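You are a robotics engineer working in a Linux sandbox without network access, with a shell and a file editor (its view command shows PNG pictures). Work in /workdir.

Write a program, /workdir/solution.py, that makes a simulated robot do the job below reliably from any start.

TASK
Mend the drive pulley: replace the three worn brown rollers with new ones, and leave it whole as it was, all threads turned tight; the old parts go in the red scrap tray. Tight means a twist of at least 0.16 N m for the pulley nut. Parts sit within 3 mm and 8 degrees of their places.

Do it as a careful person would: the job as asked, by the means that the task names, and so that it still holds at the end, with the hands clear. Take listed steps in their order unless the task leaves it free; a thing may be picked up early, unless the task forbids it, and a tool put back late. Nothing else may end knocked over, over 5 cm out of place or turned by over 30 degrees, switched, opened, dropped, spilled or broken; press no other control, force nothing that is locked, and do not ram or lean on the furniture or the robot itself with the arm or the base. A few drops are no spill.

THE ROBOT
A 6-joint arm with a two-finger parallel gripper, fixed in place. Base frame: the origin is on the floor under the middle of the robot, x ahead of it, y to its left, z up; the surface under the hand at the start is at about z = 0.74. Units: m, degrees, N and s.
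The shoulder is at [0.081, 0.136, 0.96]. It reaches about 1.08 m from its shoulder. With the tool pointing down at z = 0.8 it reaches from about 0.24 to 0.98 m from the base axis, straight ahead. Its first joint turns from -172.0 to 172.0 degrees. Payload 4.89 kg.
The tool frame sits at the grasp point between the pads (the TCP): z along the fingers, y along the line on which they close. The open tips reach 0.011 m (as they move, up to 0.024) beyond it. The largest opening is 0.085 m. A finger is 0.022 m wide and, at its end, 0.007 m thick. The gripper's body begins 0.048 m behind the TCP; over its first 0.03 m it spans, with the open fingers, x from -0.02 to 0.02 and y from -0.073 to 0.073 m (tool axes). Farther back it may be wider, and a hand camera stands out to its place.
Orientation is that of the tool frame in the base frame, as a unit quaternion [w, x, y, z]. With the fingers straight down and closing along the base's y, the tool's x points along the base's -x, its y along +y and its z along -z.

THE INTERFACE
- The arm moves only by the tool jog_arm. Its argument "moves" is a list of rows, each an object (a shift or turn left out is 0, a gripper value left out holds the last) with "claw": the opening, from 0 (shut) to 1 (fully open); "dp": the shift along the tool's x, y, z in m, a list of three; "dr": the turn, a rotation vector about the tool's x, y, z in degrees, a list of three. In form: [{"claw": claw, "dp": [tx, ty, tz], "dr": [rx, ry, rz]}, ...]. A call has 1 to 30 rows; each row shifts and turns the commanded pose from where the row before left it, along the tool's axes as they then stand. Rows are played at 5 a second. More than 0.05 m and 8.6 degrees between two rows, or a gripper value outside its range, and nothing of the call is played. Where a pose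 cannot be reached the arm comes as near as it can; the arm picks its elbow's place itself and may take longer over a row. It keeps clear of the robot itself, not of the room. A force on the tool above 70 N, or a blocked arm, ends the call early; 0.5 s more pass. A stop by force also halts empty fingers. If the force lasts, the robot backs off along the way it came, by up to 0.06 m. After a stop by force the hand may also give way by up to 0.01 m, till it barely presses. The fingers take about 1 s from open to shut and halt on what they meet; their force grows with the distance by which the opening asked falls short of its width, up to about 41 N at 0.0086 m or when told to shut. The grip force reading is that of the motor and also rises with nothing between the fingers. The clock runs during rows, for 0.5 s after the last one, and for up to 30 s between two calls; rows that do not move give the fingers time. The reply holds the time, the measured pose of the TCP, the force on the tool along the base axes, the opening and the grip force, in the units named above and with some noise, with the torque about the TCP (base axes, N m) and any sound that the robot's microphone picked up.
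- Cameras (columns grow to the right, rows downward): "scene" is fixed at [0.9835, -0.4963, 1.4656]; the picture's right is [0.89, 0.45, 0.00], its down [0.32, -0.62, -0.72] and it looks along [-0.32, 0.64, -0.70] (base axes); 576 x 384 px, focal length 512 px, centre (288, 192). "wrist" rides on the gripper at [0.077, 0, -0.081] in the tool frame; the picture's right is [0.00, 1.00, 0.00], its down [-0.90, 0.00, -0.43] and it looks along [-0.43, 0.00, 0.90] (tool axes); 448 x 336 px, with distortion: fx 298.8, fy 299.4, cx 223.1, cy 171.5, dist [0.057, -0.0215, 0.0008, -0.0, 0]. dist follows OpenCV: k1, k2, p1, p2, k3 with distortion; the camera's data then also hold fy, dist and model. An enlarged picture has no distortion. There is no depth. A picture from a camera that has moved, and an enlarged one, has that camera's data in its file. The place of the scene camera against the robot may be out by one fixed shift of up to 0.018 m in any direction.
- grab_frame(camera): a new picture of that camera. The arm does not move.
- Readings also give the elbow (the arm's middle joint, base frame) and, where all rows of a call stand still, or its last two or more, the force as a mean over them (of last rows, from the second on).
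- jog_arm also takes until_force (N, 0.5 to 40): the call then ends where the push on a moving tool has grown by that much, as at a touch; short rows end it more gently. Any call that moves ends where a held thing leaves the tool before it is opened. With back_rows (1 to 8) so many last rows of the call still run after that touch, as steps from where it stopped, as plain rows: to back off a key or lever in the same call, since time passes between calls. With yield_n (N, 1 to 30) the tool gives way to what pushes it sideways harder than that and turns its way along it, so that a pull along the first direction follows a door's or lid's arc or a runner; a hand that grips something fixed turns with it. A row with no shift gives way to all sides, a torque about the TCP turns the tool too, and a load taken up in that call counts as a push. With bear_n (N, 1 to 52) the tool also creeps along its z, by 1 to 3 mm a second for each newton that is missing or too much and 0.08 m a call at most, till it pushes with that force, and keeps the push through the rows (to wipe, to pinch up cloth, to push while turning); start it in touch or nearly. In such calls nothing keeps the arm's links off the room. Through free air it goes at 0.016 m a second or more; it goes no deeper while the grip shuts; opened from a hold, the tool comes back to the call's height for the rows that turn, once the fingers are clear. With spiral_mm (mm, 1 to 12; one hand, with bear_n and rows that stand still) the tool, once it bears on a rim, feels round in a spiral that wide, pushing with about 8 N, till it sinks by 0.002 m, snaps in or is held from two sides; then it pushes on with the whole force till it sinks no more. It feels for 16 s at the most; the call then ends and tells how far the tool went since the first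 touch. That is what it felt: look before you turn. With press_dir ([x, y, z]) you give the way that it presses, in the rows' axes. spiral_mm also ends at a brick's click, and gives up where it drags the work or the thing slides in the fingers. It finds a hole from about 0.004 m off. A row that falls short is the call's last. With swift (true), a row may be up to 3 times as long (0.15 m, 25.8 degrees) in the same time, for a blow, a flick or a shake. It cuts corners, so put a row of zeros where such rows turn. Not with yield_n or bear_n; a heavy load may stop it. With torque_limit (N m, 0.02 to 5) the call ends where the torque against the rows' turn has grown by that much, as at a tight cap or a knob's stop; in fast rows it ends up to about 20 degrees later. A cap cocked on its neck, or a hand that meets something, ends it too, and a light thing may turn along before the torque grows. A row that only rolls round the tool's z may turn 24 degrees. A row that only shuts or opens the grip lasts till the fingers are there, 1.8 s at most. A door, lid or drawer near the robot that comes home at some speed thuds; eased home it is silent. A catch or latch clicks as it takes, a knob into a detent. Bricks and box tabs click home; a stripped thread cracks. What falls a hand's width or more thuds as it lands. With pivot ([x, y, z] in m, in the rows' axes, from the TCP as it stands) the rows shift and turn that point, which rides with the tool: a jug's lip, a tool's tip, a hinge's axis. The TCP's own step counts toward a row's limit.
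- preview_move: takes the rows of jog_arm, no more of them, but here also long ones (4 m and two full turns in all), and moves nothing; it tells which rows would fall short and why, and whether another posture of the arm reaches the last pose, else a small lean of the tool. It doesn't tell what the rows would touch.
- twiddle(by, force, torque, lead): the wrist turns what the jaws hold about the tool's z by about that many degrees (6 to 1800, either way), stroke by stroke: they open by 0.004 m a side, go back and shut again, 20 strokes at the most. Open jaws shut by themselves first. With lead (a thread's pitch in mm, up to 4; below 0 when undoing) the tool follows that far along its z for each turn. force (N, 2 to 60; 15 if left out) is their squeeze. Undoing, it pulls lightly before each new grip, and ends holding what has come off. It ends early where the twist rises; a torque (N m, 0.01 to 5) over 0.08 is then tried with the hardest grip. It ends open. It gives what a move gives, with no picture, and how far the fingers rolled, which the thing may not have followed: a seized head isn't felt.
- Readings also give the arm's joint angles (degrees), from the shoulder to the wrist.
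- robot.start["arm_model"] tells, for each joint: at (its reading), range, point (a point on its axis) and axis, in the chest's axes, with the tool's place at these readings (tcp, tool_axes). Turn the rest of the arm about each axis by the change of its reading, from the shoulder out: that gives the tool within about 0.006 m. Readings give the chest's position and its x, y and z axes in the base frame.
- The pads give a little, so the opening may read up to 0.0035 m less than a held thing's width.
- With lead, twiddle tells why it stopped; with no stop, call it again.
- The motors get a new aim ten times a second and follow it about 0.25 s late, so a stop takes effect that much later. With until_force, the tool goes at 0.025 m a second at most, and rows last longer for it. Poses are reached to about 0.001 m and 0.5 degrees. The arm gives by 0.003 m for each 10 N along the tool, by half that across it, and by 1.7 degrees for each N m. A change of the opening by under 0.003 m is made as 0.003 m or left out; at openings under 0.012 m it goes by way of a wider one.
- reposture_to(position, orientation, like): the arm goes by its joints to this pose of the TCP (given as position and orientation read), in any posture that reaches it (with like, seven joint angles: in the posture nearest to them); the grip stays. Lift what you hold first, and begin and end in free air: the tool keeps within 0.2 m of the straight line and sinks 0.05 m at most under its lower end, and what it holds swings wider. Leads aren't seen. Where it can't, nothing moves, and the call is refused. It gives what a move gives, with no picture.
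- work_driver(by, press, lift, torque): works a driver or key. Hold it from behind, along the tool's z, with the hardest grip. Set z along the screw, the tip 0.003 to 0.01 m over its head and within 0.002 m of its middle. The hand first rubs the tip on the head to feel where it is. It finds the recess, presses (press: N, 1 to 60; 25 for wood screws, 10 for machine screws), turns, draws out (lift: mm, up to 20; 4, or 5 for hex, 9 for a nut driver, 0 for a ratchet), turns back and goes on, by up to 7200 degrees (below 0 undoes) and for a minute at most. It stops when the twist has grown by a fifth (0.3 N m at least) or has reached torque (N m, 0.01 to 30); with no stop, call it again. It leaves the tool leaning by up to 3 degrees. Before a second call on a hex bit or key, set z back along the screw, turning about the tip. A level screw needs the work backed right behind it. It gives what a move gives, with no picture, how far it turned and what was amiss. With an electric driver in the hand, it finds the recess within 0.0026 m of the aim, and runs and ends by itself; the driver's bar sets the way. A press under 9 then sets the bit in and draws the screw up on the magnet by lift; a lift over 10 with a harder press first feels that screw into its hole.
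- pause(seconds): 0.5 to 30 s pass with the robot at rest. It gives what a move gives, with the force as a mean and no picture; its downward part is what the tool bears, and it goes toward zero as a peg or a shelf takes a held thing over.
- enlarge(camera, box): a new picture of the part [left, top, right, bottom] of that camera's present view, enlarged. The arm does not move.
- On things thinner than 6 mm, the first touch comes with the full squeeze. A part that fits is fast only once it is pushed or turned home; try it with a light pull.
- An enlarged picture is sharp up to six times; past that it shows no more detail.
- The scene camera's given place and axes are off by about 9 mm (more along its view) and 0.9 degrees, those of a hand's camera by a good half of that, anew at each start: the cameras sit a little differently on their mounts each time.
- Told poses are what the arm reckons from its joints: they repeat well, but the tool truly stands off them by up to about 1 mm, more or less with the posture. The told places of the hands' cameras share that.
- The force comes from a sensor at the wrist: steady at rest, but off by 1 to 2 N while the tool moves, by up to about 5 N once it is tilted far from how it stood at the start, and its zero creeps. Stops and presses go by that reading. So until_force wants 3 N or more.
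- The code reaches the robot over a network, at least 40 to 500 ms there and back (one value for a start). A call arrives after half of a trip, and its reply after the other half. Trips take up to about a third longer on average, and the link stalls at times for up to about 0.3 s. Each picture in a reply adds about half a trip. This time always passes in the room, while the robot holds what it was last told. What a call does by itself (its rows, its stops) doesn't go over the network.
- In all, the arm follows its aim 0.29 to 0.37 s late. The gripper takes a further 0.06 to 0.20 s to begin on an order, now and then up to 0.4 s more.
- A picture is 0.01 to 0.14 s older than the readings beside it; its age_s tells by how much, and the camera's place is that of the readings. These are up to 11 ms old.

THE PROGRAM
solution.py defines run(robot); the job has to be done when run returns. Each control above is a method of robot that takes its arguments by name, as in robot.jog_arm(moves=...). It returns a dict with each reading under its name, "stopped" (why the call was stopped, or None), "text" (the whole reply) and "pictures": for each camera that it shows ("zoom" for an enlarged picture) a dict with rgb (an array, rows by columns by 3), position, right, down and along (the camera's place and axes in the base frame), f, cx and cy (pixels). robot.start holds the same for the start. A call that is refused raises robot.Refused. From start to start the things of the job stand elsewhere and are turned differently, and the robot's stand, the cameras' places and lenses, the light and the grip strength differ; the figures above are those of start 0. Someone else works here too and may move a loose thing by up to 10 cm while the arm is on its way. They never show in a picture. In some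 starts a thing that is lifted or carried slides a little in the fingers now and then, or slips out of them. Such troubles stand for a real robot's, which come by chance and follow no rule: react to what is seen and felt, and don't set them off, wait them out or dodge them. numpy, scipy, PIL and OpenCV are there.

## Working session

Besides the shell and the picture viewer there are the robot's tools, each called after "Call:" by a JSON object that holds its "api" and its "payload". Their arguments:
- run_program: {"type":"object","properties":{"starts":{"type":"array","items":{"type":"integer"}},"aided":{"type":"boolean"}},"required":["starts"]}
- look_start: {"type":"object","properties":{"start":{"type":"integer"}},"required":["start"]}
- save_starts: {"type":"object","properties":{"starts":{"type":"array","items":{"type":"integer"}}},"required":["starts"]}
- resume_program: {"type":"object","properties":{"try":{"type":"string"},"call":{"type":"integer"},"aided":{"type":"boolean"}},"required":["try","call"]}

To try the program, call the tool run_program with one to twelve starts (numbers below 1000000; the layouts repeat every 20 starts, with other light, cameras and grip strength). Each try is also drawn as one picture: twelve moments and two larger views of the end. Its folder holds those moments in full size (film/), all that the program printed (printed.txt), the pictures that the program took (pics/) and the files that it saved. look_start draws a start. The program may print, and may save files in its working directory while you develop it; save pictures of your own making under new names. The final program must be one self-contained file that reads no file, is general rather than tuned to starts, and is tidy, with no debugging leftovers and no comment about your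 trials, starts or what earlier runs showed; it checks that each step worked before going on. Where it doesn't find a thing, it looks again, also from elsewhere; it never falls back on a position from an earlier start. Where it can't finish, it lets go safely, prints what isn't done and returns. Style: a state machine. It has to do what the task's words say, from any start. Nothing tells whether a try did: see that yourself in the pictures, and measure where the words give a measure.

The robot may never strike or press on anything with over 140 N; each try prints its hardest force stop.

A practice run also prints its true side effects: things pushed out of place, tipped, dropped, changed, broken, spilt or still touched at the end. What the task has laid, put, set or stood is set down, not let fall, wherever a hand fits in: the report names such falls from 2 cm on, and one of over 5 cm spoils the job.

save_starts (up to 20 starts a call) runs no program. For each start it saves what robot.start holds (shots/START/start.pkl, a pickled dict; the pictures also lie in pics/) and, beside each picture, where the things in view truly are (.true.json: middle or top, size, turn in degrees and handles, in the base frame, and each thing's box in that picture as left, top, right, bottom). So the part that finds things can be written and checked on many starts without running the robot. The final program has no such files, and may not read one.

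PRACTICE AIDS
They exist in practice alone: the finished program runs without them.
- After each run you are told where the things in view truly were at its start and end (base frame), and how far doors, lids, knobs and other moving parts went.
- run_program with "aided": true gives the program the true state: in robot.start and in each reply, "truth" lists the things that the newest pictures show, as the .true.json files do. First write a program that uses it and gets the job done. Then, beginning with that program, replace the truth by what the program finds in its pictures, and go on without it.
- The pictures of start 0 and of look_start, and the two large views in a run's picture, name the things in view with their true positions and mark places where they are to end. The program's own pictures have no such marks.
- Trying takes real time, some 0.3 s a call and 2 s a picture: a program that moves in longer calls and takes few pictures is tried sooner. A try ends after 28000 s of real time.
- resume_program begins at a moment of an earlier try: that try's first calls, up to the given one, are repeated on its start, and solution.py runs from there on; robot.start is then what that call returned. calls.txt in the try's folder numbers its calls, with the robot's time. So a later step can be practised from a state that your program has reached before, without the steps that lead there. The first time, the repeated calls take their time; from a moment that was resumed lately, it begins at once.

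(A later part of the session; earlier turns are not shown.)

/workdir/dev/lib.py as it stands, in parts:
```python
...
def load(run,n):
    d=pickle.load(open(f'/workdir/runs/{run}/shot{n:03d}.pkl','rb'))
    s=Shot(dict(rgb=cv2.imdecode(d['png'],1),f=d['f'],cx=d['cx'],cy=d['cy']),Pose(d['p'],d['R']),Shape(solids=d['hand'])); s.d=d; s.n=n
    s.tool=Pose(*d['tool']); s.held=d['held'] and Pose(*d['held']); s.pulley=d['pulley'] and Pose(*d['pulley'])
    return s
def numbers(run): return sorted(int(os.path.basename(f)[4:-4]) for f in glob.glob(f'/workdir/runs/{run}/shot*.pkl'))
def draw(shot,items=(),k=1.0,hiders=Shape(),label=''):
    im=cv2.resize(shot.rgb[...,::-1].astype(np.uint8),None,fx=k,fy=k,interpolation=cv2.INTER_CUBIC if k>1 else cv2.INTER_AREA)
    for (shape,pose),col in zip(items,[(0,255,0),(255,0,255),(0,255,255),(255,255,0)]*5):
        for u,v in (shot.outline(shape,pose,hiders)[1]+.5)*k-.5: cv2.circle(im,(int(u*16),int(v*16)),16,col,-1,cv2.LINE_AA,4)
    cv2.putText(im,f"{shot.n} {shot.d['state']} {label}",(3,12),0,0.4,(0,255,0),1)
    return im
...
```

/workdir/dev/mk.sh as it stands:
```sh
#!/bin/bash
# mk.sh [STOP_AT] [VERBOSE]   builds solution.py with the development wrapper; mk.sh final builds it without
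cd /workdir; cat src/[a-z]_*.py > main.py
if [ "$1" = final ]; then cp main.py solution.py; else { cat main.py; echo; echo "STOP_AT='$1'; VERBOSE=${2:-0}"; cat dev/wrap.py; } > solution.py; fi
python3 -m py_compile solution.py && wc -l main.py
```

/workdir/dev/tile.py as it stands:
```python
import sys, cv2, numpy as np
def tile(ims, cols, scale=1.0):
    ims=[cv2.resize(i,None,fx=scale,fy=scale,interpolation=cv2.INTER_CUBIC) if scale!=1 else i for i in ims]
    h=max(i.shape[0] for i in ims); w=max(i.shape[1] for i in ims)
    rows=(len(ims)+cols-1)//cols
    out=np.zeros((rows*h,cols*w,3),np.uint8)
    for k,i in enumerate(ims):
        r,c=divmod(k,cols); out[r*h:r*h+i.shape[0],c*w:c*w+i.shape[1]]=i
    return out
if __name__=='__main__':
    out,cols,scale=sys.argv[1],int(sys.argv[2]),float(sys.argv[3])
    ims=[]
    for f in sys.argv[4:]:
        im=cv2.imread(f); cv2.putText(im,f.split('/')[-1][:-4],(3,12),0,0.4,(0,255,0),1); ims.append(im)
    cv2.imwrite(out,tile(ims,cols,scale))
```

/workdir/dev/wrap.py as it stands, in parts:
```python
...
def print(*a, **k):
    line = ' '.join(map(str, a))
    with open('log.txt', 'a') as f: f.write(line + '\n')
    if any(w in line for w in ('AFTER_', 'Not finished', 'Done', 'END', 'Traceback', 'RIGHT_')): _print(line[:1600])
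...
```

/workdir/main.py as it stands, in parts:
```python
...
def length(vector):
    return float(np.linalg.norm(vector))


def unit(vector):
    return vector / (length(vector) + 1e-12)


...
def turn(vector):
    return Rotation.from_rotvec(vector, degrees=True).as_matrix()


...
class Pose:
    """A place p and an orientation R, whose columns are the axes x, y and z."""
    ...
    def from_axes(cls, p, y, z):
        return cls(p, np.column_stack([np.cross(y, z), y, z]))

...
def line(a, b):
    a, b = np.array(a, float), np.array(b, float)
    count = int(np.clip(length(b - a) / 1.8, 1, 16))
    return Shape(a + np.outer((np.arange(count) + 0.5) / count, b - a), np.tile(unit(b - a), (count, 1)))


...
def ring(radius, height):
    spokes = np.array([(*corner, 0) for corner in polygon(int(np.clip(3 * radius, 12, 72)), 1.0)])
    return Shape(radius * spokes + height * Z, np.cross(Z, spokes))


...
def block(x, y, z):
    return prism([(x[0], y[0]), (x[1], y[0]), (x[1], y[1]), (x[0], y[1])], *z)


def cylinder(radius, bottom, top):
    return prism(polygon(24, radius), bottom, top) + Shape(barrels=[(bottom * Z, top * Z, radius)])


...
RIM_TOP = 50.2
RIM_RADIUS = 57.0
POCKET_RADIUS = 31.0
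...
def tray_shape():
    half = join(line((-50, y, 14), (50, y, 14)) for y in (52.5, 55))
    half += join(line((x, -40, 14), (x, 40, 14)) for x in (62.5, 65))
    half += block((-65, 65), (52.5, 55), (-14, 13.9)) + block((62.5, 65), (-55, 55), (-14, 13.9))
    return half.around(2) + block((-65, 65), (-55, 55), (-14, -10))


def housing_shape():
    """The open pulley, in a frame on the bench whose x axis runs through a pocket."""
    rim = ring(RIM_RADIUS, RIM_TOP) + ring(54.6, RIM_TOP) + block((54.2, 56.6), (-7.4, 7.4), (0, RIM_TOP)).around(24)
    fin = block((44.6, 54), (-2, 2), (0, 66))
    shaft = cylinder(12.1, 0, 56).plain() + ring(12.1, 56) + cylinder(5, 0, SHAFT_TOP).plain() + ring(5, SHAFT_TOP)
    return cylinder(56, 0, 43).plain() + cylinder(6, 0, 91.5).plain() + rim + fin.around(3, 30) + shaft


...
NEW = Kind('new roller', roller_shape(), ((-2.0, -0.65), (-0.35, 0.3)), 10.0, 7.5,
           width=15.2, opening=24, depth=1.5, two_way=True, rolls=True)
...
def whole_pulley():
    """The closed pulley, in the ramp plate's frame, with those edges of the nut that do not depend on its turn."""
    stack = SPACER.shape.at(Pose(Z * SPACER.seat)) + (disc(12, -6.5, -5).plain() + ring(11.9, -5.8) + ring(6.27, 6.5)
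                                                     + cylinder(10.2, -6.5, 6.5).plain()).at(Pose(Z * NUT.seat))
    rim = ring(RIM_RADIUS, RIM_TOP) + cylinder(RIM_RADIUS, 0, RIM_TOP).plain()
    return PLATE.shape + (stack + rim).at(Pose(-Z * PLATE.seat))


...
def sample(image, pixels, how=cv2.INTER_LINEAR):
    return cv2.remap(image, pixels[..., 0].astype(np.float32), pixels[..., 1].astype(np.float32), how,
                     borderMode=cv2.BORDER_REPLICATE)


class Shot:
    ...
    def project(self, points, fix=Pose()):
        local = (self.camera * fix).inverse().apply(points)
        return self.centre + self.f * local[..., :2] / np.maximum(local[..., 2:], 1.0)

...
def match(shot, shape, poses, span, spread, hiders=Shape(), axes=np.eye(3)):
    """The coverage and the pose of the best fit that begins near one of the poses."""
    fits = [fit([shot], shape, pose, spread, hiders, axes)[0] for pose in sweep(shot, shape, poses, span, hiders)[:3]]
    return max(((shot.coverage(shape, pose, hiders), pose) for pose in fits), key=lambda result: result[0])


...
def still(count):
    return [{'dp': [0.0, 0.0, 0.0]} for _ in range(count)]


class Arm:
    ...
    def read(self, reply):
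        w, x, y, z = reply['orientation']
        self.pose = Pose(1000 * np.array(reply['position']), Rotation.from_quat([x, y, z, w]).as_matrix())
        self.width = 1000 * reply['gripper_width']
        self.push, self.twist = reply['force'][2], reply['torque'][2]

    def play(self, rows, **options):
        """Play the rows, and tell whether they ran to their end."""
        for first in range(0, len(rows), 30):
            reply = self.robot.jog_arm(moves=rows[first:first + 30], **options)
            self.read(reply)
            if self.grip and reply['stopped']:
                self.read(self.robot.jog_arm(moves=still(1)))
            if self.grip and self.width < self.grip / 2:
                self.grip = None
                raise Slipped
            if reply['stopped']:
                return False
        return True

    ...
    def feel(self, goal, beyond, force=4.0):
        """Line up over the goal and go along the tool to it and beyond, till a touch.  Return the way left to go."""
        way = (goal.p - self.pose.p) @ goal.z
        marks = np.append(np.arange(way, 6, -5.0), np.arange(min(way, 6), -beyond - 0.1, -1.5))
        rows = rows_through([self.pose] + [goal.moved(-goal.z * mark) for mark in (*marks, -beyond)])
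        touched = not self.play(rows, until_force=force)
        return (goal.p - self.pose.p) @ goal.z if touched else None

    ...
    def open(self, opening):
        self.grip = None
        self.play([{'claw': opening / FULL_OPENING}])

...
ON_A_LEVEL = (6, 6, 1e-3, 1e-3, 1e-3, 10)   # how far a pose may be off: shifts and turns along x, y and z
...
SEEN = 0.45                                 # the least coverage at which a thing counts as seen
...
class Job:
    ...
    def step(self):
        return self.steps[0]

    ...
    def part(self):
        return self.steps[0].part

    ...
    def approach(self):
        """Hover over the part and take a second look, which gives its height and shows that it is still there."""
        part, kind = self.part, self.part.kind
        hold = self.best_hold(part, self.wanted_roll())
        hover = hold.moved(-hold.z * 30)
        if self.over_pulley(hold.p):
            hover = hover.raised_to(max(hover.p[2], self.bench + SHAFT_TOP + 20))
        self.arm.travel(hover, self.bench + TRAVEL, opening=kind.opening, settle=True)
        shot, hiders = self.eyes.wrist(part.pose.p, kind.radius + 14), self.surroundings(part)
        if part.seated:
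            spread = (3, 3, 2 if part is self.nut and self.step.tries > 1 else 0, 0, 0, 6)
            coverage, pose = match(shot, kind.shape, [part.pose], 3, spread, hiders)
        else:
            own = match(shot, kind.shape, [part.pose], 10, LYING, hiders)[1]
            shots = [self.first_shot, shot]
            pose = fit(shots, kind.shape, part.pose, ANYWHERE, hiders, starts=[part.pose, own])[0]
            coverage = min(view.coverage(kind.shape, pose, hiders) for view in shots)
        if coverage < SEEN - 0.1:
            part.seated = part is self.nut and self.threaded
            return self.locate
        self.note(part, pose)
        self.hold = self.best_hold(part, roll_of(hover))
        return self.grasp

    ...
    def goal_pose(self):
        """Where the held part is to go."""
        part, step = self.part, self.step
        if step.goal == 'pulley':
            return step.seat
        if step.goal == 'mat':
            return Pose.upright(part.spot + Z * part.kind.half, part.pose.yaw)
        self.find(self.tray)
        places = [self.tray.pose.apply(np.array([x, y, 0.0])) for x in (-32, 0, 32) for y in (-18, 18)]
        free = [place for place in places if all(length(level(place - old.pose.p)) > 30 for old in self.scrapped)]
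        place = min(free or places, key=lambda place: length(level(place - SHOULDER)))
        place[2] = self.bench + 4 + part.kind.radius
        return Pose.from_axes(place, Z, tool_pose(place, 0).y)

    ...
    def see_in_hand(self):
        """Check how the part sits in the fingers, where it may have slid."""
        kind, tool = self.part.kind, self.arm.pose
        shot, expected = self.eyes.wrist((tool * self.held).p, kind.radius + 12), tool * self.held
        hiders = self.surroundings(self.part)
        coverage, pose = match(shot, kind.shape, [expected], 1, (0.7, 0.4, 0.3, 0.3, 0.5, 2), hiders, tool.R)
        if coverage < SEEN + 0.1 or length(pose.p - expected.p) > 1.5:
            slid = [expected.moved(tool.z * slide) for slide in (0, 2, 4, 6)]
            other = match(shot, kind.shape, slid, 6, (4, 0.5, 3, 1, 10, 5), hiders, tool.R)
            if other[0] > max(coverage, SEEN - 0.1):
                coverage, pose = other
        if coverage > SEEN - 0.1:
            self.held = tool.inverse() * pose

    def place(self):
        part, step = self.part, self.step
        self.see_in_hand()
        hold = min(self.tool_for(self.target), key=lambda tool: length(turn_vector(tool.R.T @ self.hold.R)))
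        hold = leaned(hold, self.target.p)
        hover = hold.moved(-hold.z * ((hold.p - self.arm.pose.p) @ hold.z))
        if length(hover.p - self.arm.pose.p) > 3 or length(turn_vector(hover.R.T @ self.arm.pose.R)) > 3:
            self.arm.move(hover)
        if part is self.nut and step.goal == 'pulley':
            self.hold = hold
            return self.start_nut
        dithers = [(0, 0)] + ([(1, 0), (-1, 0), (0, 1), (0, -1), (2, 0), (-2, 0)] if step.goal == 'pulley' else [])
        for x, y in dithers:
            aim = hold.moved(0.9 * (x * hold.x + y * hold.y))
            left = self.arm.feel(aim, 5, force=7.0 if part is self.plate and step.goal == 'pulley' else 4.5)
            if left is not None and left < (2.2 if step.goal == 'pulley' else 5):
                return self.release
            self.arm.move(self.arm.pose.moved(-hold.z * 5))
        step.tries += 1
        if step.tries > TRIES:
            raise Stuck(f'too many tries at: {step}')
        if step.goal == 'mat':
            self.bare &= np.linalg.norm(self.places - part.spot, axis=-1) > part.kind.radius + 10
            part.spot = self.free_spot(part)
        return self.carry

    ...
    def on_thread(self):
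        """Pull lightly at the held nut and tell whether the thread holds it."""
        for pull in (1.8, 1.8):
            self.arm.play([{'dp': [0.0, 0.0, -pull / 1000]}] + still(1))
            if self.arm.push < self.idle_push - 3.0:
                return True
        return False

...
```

View /tmp/a.png

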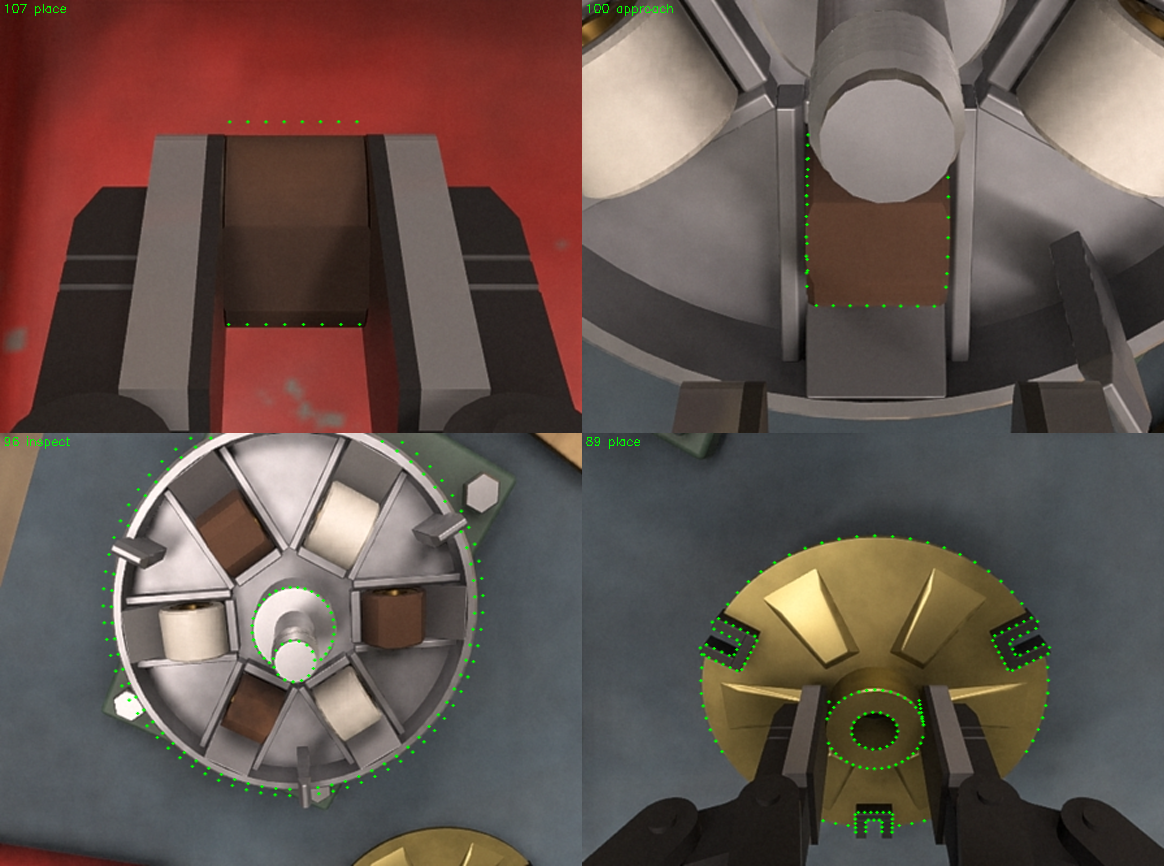

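```bash
cd /workdir/dev; python3 - <<'E'
from lib import *
r='011_start0'
out=[]
for n,z in ((96,790.2),(17,790.2),(9,790.2)):
    s=load(r,n)
    if n<20: s.camera=s.camera*Pose([-3.22,-.62,-2.87],turn([.18,.06,.14]))
    P=Pose([647.2,53,0])
    rs=np.arange(46,62,0.05); an=np.radians(np.arange(0,360,1.0))
    pts=np.stack([647.2+rs[:,None]*np.cos(an),53+rs[:,None]*np.sin(an),z+0*rs[:,None]*an],-1)
    im=sample(s.rgb,s.project(pts),cv2.INTER_CUBIC).clip(0,255).astype(np.uint8)[...,::-1]
    im=cv2.resize(im,(1080,240))
    for q in range(48,62,2): cv2.putText(im,str(q),(0,int((q-46)*15)+4),0,.35,(0,255,0)); im[int((q-46)*15),20::12]=(0,255,0)
    out.append(im)
cv2.imwrite('/tmp/a.png',np.vstack(out))
E
```

```text
(no output)
```

View /tmp/a.png

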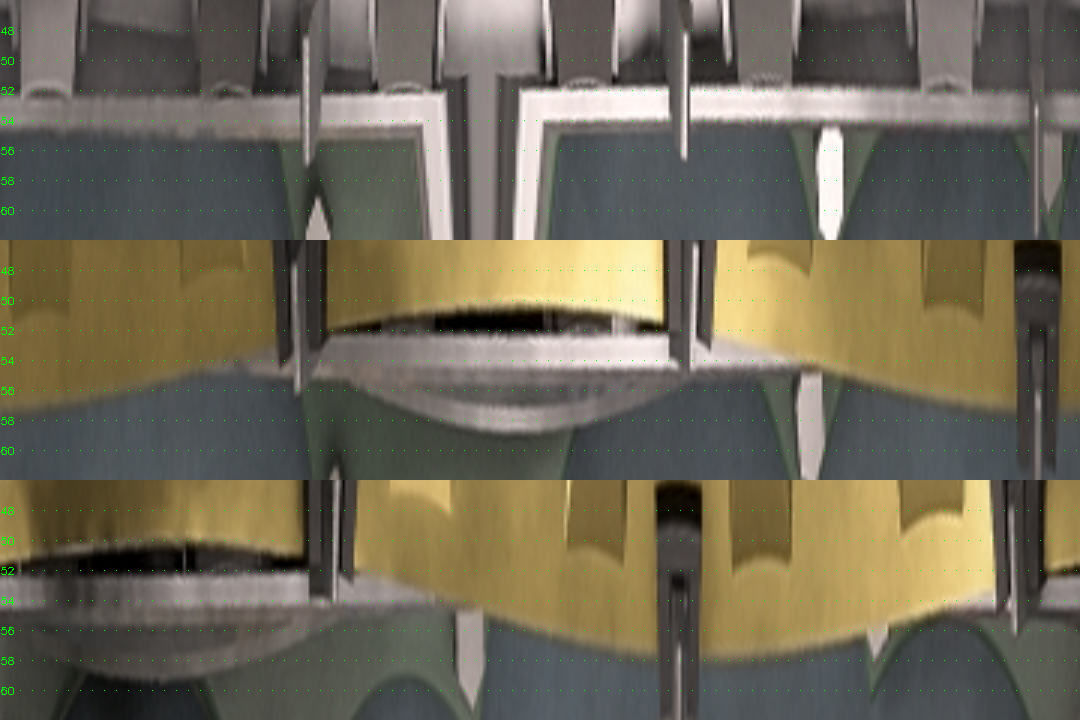

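```bash
cd /workdir; cat > dev/ed.py <<'E'
def sub(name, *pairs):
    p=f'/workdir/src/{name}.py'; s=open(p).read()
    for a,b in zip(pairs[::2],pairs[1::2]):
        assert s.count(a)==1,(s.count(a),a)
        s=s.replace(a,b)
    open(p,'w').write(s)
E
cd dev; python3 - <<'E'
from ed import sub
sub('b_parts',"RIM_RADIUS = 57.0","RIM_RADIUS = 54.6",
"ring(54.6, RIM_TOP) + block((54.2, 56.6), (-7.4, 7.4), (0, RIM_TOP))","ring(52.2, RIM_TOP) + block((52, 54.2), (-7.1, 7.1), (0, RIM_TOP))",
"cylinder(56, 0, 43)","cylinder(54, 0, 43)",
"rim = ring(RIM_RADIUS, RIM_TOP) + cylinder","rim = ring(RIM_RADIUS, RIM_TOP) + ring(52.2, RIM_TOP) + cylinder",
"line((-50, y, 14), (50, y, 14))","line((-50, y, 13.7), (50, y, 13.7))","line((x, -40, 14), (x, 40, 14))","line((x, -40, 13.7), (x, 40, 13.7))",
"(52.5, 55), (-14, 13.9)) + block((62.5, 65), (-55, 55), (-14, 13.9))","(52.5, 55), (-14, 13.7)) + block((62.5, 65), (-55, 55), (-14, 13.7))")
sub('d_robot',"if self.grip and reply['stopped']:","if self.grip and reply['stopped'] and 'until_force' not in options:")
sub('e_job',
"""        for pull in (1.8, 1.8):
            self.arm.play([{'dp': [0.0, 0.0, -pull / 1000]}] + still(1))
            if self.arm.push < self.idle_push - 3.0:
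                return True
""","""        for pulls in (1, 2):
            self.arm.play([{'dp': [0.0, 0.0, -0.002]}] + still(1))
            if self.arm.push < self.idle_push - 3.0:
                self.arm.play([{'dp': [0.0, 0.0, 0.002 * pulls]}])
                return True
""",
"""            spread = (3, 3, 2 if part is self.nut and self.step.tries > 1 else 0, 0, 0, 6)
            coverage, pose = match(shot, kind.shape, [part.pose], 3, spread, hiders)
""","""            coverage, pose = match(shot, kind.shape, [part.pose], 3, ON_A_LEVEL, hiders)
            if part is self.nut:
                pose = Pose(part.pose.p, pose.R)
""",
"""        coverage, pose = match(shot, kind.shape, [expected], 1, (0.7, 0.4, 0.3, 0.3, 0.5, 2), hiders, tool.R)
        if coverage < SEEN + 0.1 or length(pose.p - expected.p) > 1.5:""",
"""        coverage, pose = match(shot, kind.shape, [expected], 1, (0.7, 0.4, 0.3, 0.3, 0.5, 2), hiders, tool.R)
        if not kind.rolls and (coverage < SEEN + 0.1 or length(pose.p - expected.p) > 1.5):""",
"""        self.see_in_hand()
""","""        if step.goal == 'pulley':
            self.see_in_hand()
""",
"self.arm.feel(aim, 5, force","self.arm.feel(aim, 7, force",
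"(2.2 if step.goal == 'pulley' else 5)","(2.2 if step.goal == 'pulley' else 8)",
)
E
cd ..; dev/mk.sh none 1
```

```text
1267 main.py
```

Call:
{"api": "run_program", "payload": {"starts": [0,1,8], "aided": true}}

```text
start 0: the program ran to its end; ended at 497 s after 272 calls; force stops 0; side effects: none; picture: runs/012_start0/film.png
truly, at the start (base frame, m): new blue roller middle [0.526, 0.21, 0.756], turned -140.0 degrees; new blue roller middle [0.554, 0.176, 0.756], turned -140.0 degrees; new blue roller middle [0.582, 0.142, 0.756], turned -140.0 degrees; ramp plate middle [0.647, 0.053, 0.804], turned -45.0 degrees; spacer ring middle [0.647, 0.053, 0.817], turned -45.0 degrees; pulley nut middle [0.647, 0.053, 0.829], turned -45.0 degrees; red scrap tray top [0.77, -0.112, 0.744], turned -29.0 degrees; roller board middle [0.623, 0.233, 0.745], turned -50.0 degrees; brass thumb nut middle [0.477, 0.34, 0.764], turned -45.0 degrees; red scrap tray middle [0.77, -0.112, 0.754], turned -29.0 degrees; brass thumb nut middle [0.442, 0.375, 0.764], turned -45.0 degrees
truly, at the end (base frame, m): ramp plate middle [0.647, 0.053, 0.804], turned -46.0 degrees; spacer ring middle [0.647, 0.053, 0.817], turned -31.0 degrees; pulley nut middle [0.647, 0.053, 0.829], turned 113.0 degrees; worn brown roller middle [0.777, -0.096, 0.754], turned -18.0 degrees; worn brown roller middle [0.735, -0.113, 0.754], turned -21.0 degrees; worn brown roller middle [0.749, -0.08, 0.754], turned 162.0 degrees; red scrap tray top [0.77, -0.112, 0.744], turned -29.0 degrees; roller board middle [0.623, 0.233, 0.745], turned -50.0 degrees; red scrap tray middle [0.77, -0.112, 0.754], turned -29.0 degrees; yellow air inlet middle [0.538, 0.411, 0.766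], turned -45.0 degrees
Done: the worn rollers are in the tray, the new ones are in, and the nut is tight.
END t 497.4 bench 739.82 calls 272

start 1: the program ran to its end; ended at 475 s after 263 calls; force stops 0; side effects: none; picture: runs/012_start1/film.png
truly, at the start (base frame, m): new blue roller middle [0.752, -0.333, 0.756], turned 180.0 degrees; new blue roller middle [0.751, -0.377, 0.756], turned 180.0 degrees; new blue roller middle [0.751, -0.421, 0.756], turned 180.0 degrees; ramp plate middle [0.645, -0.52, 0.804], turned -90.0 degrees; spacer ring middle [0.645, -0.52, 0.817], turned -90.0 degrees; pulley nut middle [0.645, -0.52, 0.829], turned -90.0 degrees; red scrap tray top [0.738, -0.659, 0.744], turned -90.0 degrees; brass thumb nut middle [0.728, -0.147, 0.764], turned -90.0 degrees; brass thumb nut middle [0.728, -0.197, 0.764], turned -90.0 degrees; brass thumb nut middle [0.728, -0.097, 0.764], turned -90.0 degrees; brass thumb nut middle [0.778, -0.097, 0.764], turned -90.0 degrees; nut board middle [0.773, -0.146, 0.748], turned -90.0 degrees; pressure gauge middle [0.821, -0.13, 0.77], turned -90.0 degrees; yellow air inlet middle [0.821, -0.19, 0.766], turned -90.0 degrees
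truly, at the end (base frame, m): ramp plate middle [0.645, -0.519, 0.804], turned -90.0 degrees; spacer ring middle [0.645, -0.519, 0.817], turned -90.0 degrees; pulley nut middle [0.645, -0.52, 0.829], turned 68.0 degrees; worn brown roller middle [0.759, -0.63, 0.754], turned -50.0 degrees; worn brown roller middle [0.719, -0.625, 0.754], turned -52.0 degrees; worn brown roller middle [0.72, -0.659, 0.754], turned 127.0 degrees; red scrap tray top [0.738, -0.659, 0.744], turned -90.0 degrees; red scrap tray middle [0.738, -0.659, 0.754], turned -90.0 degrees; roller board middle [0.841, -0.377, 0.745], turned -90.0 degrees; brass thumb nut middle [0.728, -0.197, 0.764], turned -90.0 degrees; brass thumb nut middle [0.728, -0.147, 0.764], turned -90.0 degrees
Done: the worn rollers are in the tray, the new ones are in, and the nut is tight.
END t 474.7 bench 739.82 calls 263

start 8: the program ran to its end; ended at 441 s after 232 calls; force stops 0; side effects: none; picture: runs/012_start8/film.png
truly, at the start (base frame, m): new blue roller middle [0.525, -0.357, 0.756], turned 150.0 degrees; new blue roller middle [0.503, -0.395, 0.756], turned 150.0 degrees; new blue roller middle [0.481, -0.433, 0.756], turned 150.0 degrees; white roller middle [0.468, -0.585, 0.786], turned -150.0 degrees; ramp plate middle [0.495, -0.57, 0.804], turned -90.0 degrees; spacer ring middle [0.495, -0.57, 0.817], turned -90.0 degrees; pulley nut middle [0.495, -0.57, 0.829], turned -90.0 degrees; worn brown roller middle [0.468, -0.554, 0.786], turned 150.0 degrees; red scrap tray top [0.561, -0.747, 0.744], turned -89.0 degrees
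truly, at the end (base frame, m): new blue roller middle [0.522, -0.555, 0.786], turned 31.0 degrees; new blue roller middle [0.508, -0.399, 0.756], turned -29.0 degrees; new blue roller middle [0.487, -0.437, 0.756], turned -31.0 degrees; white roller middle [0.522, -0.585, 0.786], turned -30.0 degrees; white roller middle [0.495, -0.539, 0.786], turned 90.0 degrees; white roller middle [0.468, -0.585, 0.786], turned -150.0 degrees; ramp plate middle [0.666, -0.633, 0.747], turned -90.0 degrees; spacer ring middle [0.45, -0.702, 0.746], turned -89.0 degrees; pulley nut middle [0.43, -0.466, 0.746], turned -48.0 degrees; worn brown roller middle [0.581, -0.75, 0.754], turned -63.0 degrees; worn brown roller middle [0.544, -0.718, 0.754], turned 116.0 degrees; worn brown roller middle [0.578, -0.713, 0.754], turned 118.0 degrees; red scrap tray top [0.561, -0.747, 0.744], turned -89.0 degrees; roller board middle [0.586, -0.443, 0.745], turned -119.0 degrees; yellow air inlet middle [0.671, -0.24, 0.766], turned -90.0 degrees; nut board middle [0.623, -0.196, 0.748], turned -90.0 degrees
Not finished: too many tries at: new roller to the pulley. Still to do: new roller to the pulley; new roller to the pulley; ramp plate to the pulley; spacer ring to the pulley; pulley nut to the pulley
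END t 441.1 bench 740.02 calls 232
```

```bash
cd /workdir; awk '/START_NUT/{f=1} f' runs/012_start0/log.txt | cut -c1-125 | awk 'NR<14 || NR>30' ; echo; grep -v '^      c' runs/012_start8/log.txt | awk '/LOCATE new/{f=1} f' | cut -c1-165 | head -60
```

```text
384s c221 START_NUT pulley nut to the pulley w 18.8 z 869.6 roll -112 F 0.1 T 0.01
      c222 t386.6 jog10 p[647.1 54.0 858.6] j7 -112.7 F[0.7 0.4 0.3] Tz 0.02 w 18.8 stopped in row 9: the force on the tool c
    feel left 0.0 off[-0.0 0.2 0.0] F 0.3
      c223 t387.5 jog1 p[647.1 54.0 858.6] j7 -112.7 F[0.4 0.7 2.7] Tz 0.02 w 18.8 
      c224 t392.1 jog19 p[646.7 52.9 857.5] j7 166.2 F[-1.2 -2.6 5.9] Tz 0.03 w 18.8 
      c225 t393.1 jog2 p[646.6 52.9 857.5] j7 166.3 F[-0.3 -3.3 1.2] Tz 0.02 w 18.8 
      c226 t394.3 jog2 p[646.6 52.9 857.5] j7 166.3 F[0.7 -3.3 -3.2] Tz 0.02 w 18.8 
      c227 t395.2 jog1 p[646.6 52.9 857.5] j7 166.3 F[-1.7 -2.9 5.7] Tz 0.02 w 18.8 
      c228 t396.9 jog1 p[646.6 52.8 857.5] j7 166.4 F[0.2 0.4 0.5] Tz 0.01 w 31.9 
      c229 t400.4 jog14 p[647.2 54.4 855.7] j7 -134.5 F[-0.1 0.0 0.3] Tz 0.01 w 31.9 
      c230 t402.0 jog1 p[646.5 53.9 855.9] j7 -134.6 F[-2.3 -1.6 1.3] Tz 0.0 w 19.2 
402s c230 SCREW_ON pulley nut to the pulley w 19.2 z 855.9 roll -135 F 1.3 T 0.0
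      c231 t405.6 jog14 p[646.1 52.9 854.8] j7 166.2 F[-0.7 -3.5 -0.1] Tz 0.01 w 18.8 
      c246 t443.4 jog1 p[647.5 52.7 852.8] j7 -133.6 F[-1.3 -0.7 0.1] Tz -0.01 w 18.8 
443s c246 SCREW_ON pulley nut to the pulley w 18.8 z 852.8 roll -134 F 0.1 T -0.01
      c247 t446.9 jog14 p[647.6 52.9 851.8] j7 165.9 F[-0.4 1.2 0.5] Tz 0.01 w 18.8 
      c248 t448.2 jog1 p[647.6 52.8 851.8] j7 166.0 F[0.2 0.3 0.4] Tz 0.0 w 31.9 
      c249 t451.8 jog14 p[647.7 52.7 851.4] j7 -134.1 F[0.1 0.3 -0.2] Tz -0.01 w 31.9 
      c250 t453.3 jog1 p[647.6 52.6 851.4] j7 -134.1 F[-0.6 -0.2 -0.1] Tz 0.0 w 18.8 
453s c250 SCREW_ON pulley nut to the pulley w 18.8 z 851.4 roll -134 F -0.1 T 0.0
      c251 t463.7 jog30 p[647.4 53.1 850.7] j7 102.9 F[0.1 0.2 -2.1] Tz -0.01 w 18.8 
      c252 t466.8 jog8 p[647.6 52.9 850.5] j7 165.9 F[0.2 -0.1 -2.9] Tz 0.03 w 18.8 
      c253 t469.1 jog1 p[648.1 52.9 851.4] j7 165.9 F[0.4 0.4 0.3] Tz 0.0 w 31.9 
      c254 t472.6 jog14 p[647.0 53.0 851.4] j7 -134.1 F[0.4 0.0 0.3] Tz 0.0 w 31.9 
      c255 t473.9 jog1 p[647.4 53.2 851.6] j7 -134.0 F[2.1 1.4 0.3] Tz -0.01 w 18.8 
474s c255 SCREW_ON pulley nut to the pulley w 18.8 z 851.6 roll -134 F 0.3 T -0.01
      c256 t476.8 jog30 p[647.5 53.1 851.3] j7 -54.7 F[0.6 1.2 -0.1] Tz -0.1 w 18.8 stopped in row 12: the torque grew by the
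      c257 t477.7 jog1 p[647.5 53.1 851.3] j7 -55.4 F[-0.2 0.4 0.4] Tz -0.06 w 18.8 
478s c257 TIGHTEN pulley nut to the pulley w 18.8 z 851.3 roll -55 F 0.4 T -0.06
      c258 t479.0 jog3 p[647.5 53.1 851.3] j7 -53.5 F[-0.4 -0.2 0.2] Tz 0.08 w 18.8 
      c259 t480.3 jog3 p[647.5 53.1 851.3] j7 -51.5 F[-0.2 0.2 -0.3] Tz 0.07 w 18.8 
      c260 t481.7 jog3 p[647.5 53.1 851.3] j7 -49.6 F[0.0 0.3 0.3] Tz 0.07 w 18.8 
      c261 t483.0 jog3 p[647.5 53.1 851.3] j7 -47.7 F[0.0 0.1 0.3] Tz 0.08 w 18.8 
      c262 t484.3 jog3 p[647.6 53.1 851.3] j7 -45.6 F[-0.3 0.4 0.0] Tz 0.13 w 18.8 
      c263 t485.6 jog3 p[647.6 53.1 851.3] j7 -43.7 F[0.3 0.8 0.8] Tz 0.12 w 18.8 
      c264 t486.9 jog3 p[647.6 53.1 851.3] j7 -41.6 F[0.3 -0.2 0.5] Tz 0.16 w 18.8 
      c265 t488.2 jog3 p[647.6 53.1 851.3] j7 -39.6 F[0.1 0.3 0.8] Tz 0.11 w 19.2 
      c266 t489.5 jog3 p[647.6 53.1 851.3] j7 -37.9 F[0.3 0.2 0.4] Tz 0.17 w 19.2 
      c267 t490.8 jog3 p[647.6 53.1 851.3] j7 -35.9 F[0.2 0.8 0.2] Tz 0.22 w 19.2 
      c268 t492.1 jog3 p[647.6 53.1 851.3] j7 -33.6 F[0.2 -0.2 0.2] Tz 0.17 w 19.2 
      c269 t493.4 jog3 p[647.6 53.1 851.3] j7 -32.0 F[0.0 0.2 0.1] Tz 0.23 w 19.2 
      c270 t494.7 jog3 p[647.6 53.1 851.3] j7 -29.9 F[0.3 1.0 0.2] Tz 0.35 w 19.2 
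      c271 t496.0 jog1 p[647.7 53.0 851.3] j7 -29.4 F[0.1 0.5 0.1] Tz 0.0 w 31.9 
496s c271 FINISH  w 31.9 z 851.3 roll -29 F 0.1 T 0.0
      c272 t497.4 jog3 p[647.1 53.1 960.2] j7 -29.4 F[0.0 0.0 0.1] Tz -0.02 w 31.9 
Done: the worn rollers are in the tray, the new ones are in, and the nut is tight.
END t 497.4 bench 739.82 calls 272

286s c139 LOCATE new roller to the pulley w 20.7 z 808.9 roll -0 F 0.2 T 0.02
    s149 new roller cov 0.58 at[531.2 -912.5 750.1] d[2.1 8.7 2.5] yaw 4.7 axis[1.00 0.05 0.00] err[50.2 -479.5 -5.9] yaw 150 tilt 90
    s149 new roller cov 0.61 at[532.3 -933.4 750.0] d[3.2 4.6 2.5] yaw -1.2 axis[1.00 0.05 0.00] err[51.3 -500.4 -6.0] yaw 150 tilt 90
299s c149 APPROACH new roller to the pulley w 85.1 z 1041.2 roll -1 F 0.3 T 0.01
    s151 new roller cov 0.03 at[521.7 -925.2 750.0] d[-10.6 8.3 -0.0] yaw -1.1 axis[1.00 0.06 0.00] err[40.7 -492.2 -6.0] yaw 150 tilt 90
    joint at[532.3 -933.7 749.8] yaw 2.9 axis[1.00 0.05 0.00] err[51.3 -500.7 -6.2] yaw 150 tilt 90 cov[0.61 0.01]
304s c151 LOCATE new roller to the pulley w 23.9 z 791.1 roll -163 F -0.4 T -0.14
    s153 new roller cov 0.02 at[534.7 -932.6 750.0] d[2.4 0.8 -0.0] yaw -1.6 axis[1.00 0.05 0.00] err[53.7 -499.6 -6.0] yaw 150 tilt 90
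    s164 new roller cov 0.53 at[510.0 -387.1 749.7] d[-3.5 -10.1 2.2] yaw 58.5 axis[0.52 0.85 0.06] err[7.0 7.9 -6.3] yaw 150 tilt 90
    s164 new roller cov 0.55 at[533.9 -351.2 749.4] d[-3.1 -12.9 1.9] yaw 43.9 axis[0.72 0.70 0.01] err[8.9 5.8 -6.6] yaw 150 tilt 90
320s c164 APPROACH new roller to the pulley w 84.7 z 1028.8 roll -101 F -0.5 T 0.02
    s166 new roller cov 0.44 at[546.2 -353.3 749.3] d[12.3 -2.2 -0.1] yaw -133.5 axis[0.69 0.72 -0.03] err[21.2 3.7 -6.7] yaw 150 tilt 90
    joint at[535.6 -344.4 743.6] yaw -136.5 axis[0.72 0.70 -0.03] err[10.6 12.6 -12.4] yaw 150 tilt 90 cov[0.50 0.42]
325s c166 GRASP new roller to the pulley w 23.6 z 801.8 roll -4 F 0.1 T 0.03
    feel left 22.9 off[0.3 0.9 22.9] F 1.3
330s c169 LOCATE new roller to the pulley w 23.6 z 801.9 roll -2 F 0.3 T 0.0
    s171 new roller cov 0.54 at[535.2 -345.2 743.6] d[-0.4 -0.8 0.0] yaw -135.5 axis[0.71 0.71 -0.03] err[10.2 11.8 -12.4] yaw 150 tilt 90
    s171 new roller cov 0.85 at[526.1 -357.7 750.1] d[0.3 0.8 2.6] yaw 59.5 axis[0.51 0.86 0.00] err[1.1 -0.7 -5.9] yaw 150 tilt 90
332s c171 APPROACH new roller to the pulley w 23.6 z 875.6 roll -3 F -0.2 T 0.01
    s173 new roller cov 1.00 at[527.6 -357.2 752.3] d[1.5 0.5 2.2] yaw 59.7 axis[0.50 0.86 0.01] err[2.6 -0.2 -3.7] yaw 150 tilt 90
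    joint at[525.9 -356.6 755.4] yaw -121.4 axis[0.53 0.85 -0.05] err[0.9 0.4 -0.6] yaw 150 tilt 90 cov[0.88 0.92]
336s c173 GRASP new roller to the pulley w 23.6 z 802.7 roll -20 F 0.5 T 0.02
    feel left None off[0.1 0.6 0.1] F 0.0
341s c175 CARRY new roller to the pulley w 15.2 z 778.3 roll -18 F 0.7 T 0.02
347s c177 PLACE new roller to the pulley w 15.2 z 837.5 roll 90 F -0.2 T 0.03
    s178 new roller cov 1.00 at[523.3 -555.5 814.6] d[0.3 -0.4 0.1] yaw -129.5 axis[0.47 -0.88 0.01] err[0.3 -0.5 -1.4] yaw -84 tilt 92
    feel left -0.7 off[0.2 0.3 -0.7] F 0.5
351s c179 RELEASE new roller to the pulley w 15.2 z 808.2 roll 88 F 0.5 T 0.02
    s182 new roller cov 1.00 at[522.7 -554.2 786.0] d[-0.3 0.1 0.0] yaw -179.5 axis[0.50 -0.86 -0.00] err[0.7 0.8 0.0] yaw 31 tilt 90
354s c182 LOCATE new roller to the pulley w 20.7 z 859.3 roll 88 F -0.1 T 0.0
    s184 new roller cov 0.86 at[503.3 -395.6 750.1] d[-0.3 1.3 2.6] yaw -120.0 axis[0.50 0.87 -0.01] err[0.3 -0.6 -5.9] yaw 150 tilt 90
    s184 new roller cov 0.87 at[482.4 -436.1 750.1] d[0.6 -7.2 2.6] yaw 149.2 axis[-0.86 0.51 0.04] err[1.4 -3.1 -5.9] yaw 150 tilt 90
360s c184 APPROACH new roller to the pulley w 20.7 z 1059.5 roll 88 F 0.2 T 0.01
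    s186 new roller cov 0.31 at[481.1 -437.6 750.8] d[-1.3 -1.5 0.7] yaw 152.0 axis[-0.89 0.46 0.03] err[0.1 -4.6 -5.2] yaw 150 tilt 90
    joint at[483.1 -435.1 756.2] yaw 149.4 axis[-0.85 0.53 0.03] err[2.1 -2.1 0.2] yaw 150 tilt 90 cov[0.85 0.47]
364s c186 GRASP new roller to the pulley w 23.9 z 803.1 roll 62 F 0.8 T 0.05
    feel left 1.6 off[-0.3 -0.0 1.6] F 0.8
372s c190 LOCATE new roller to the pulley w 23.9 z 803.3 roll 64 F -0.4 T 0.03
    s192 new roller cov 0.60 at[483.7 -438.3 756.2] d[0.5 -3.2 -0.0] yaw 147.5 axis[-0.83 0.56 0.03] err[0.7 -4.3 0.2] yaw -31 tilt 90
374s c192 APPROACH new roller to the pulley w 23.9 z 876.6 roll 64 F -0.6 T 0.02
    s194 new roller cov 0.73 at[485.3 -435.4 757.1] d[1.6 2.9 0.9] yaw 150.5 axis[-0.86 0.51 0.03] err[2.3 -1.4 1.1] yaw -31 tilt 90
    joint at[483.0 -438.7 748.4] yaw 147.5 axis[-0.86 0.52 0.03] err[-0.0 -4.7 -7.6] yaw -31 tilt 90 cov[0.60 0.70]
377s c194 GRASP new roller to the pulley w 23.9 z 808.3 roll 66 F 0.5 T 0.03
    feel left 2.9 off[0.3 0.3 2.9] F 0.9
382s c196 LOCATE new roller to the pulley w 23.9 z 808.5 roll 63 F -0.1 T 0.01
    s198 new roller cov 0.77 at[484.9 -437.9 748.4] d[1.9 0.8 -0.0] yaw 147.8 axis[-0.86 0.51 0.03] err[1.9 -3.9 -7.6] yaw -30 tilt 90
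385s c198 APPROACH new roller to the pulley w 23.9 z 875.6 roll 63 F -0.2 T 0.02
    s200 new roller cov 0.42 at[482.0 -439.8 748.9] d[-2.8 -1.9 0.5] yaw 3.0 axis[-0.85 0.53 -0.00] err[-1.0 -5.8 -7.1] yaw -30 tilt 90
    joint at[484.1 -437.4 754.1] yaw 148.3 axis[-0.84 0.53 0.13] err[1.1 -3.4 -1.9] yaw -30 tilt 90 cov[0.61 0.19]
388s c200 LOCATE new roller to the pulley w 23.9 z 801.4 roll 62 F -0.2 T 0.02
    s202 new roller cov 0.62 at[483.9 -438.7 748.4] d[-0.9 -0.8 -0.0] yaw 142.2 axis[-0.81 0.59 0.03] err[0.9 -4.7 -7.6] yaw -30 tilt 90
391s c202 APPROACH new roller to the pulley w 23.9 z 875.8 roll 62 F -0.1 T 0.03
    s204 new roller cov 0.78 at[482.4 -440.1 748.9] d[-1.5 -1.4 0.6] yaw 145.8 axis[-0.84 0.54 0.04] err[-0.6 -6.1 -7.1] yaw -30 tilt 90
    joint at[484.3 -437.6 753.8] yaw 142.7 axis[-0.84 0.55 0.03] err[1.3 -3.6 -2.2] yaw -30 tilt 90 cov[0.52 0.76]
394s c204 GRASP new roller to the pulley w 23.9 z 801.3 roll 68 F 0.8 T 0.02
    feel left 4.9 off[0.1 -0.1 4.9] F 0.4
398s c206 LOCATE new roller to the pulley w 23.9 z 801.0 roll 65 F 0.4 T 0.01
    s208 new roller cov 0.67 at[484.1 -438.0 753.8] d[-0.2 -0.3 0.0] yaw 140.5 axis[-0.82 0.58 0.03] err[1.1 -4.0 -2.2] yaw -31 tilt 90
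400s c208 APPROACH new roller to the pulley w 23.9 z 876.7 roll 65 F 0.2 T 0.02
    s210 new roller cov 0.72 at[485.0 -436.9 754.7] d[0.9 1.1 0.9] yaw 143.2 axis[-0.84 0.54 0.04] err[2.0 -2.9 -1.3] yaw -31 tilt 90
```

```bash
cd /workdir/dev; python3 - <<'E'
from lib import *
r='012_start8'; print(numbers(r))
def P(p,ax): ax=unit(np.array(ax,float)); return Pose.from_axes(p,unit(np.cross(ax,np.cross(Z,ax))),ax)
ims=[draw(load(r,7)),draw(load(r,13)),draw(load(r,15)),
draw(load(r,149),[(NEW.shape,P([532.3,-933.4,750],[1,.05,0]))]),
draw(load(r,164),[(NEW.shape,P([533.9,-351.2,749.4],[.72,.7,0]))]),
draw(load(r,184),[(NEW.shape,P([482.4,-436.1,750.1],[-.86,.51,.04])),(NEW.shape,P([503.3,-395.6,750.1],[.5,.87,0]))]),
draw(load(r,141)),draw(load(r,143)),draw(load(r,186))]
cv2.imwrite('/tmp/a.png',tile(ims,3,0.95))
E
```

```text
[1, 3, 5, 7, 9, 11, 13, 15, 17, 22, 75, 77, 85, 87, 95, 97, 99, 101, 106, 111, 113, 118, 123, 125, 129, 134, 139, 141, 143, 145, 147, 149, 151, 153, 155, 157, 159, 161, 162, 164, 166, 171, 173, 178, 182, 184, 186, 192, 194, 198, 200, 202, 204, 208, 210, 214, 216, 218, 220, 226, 228]
```

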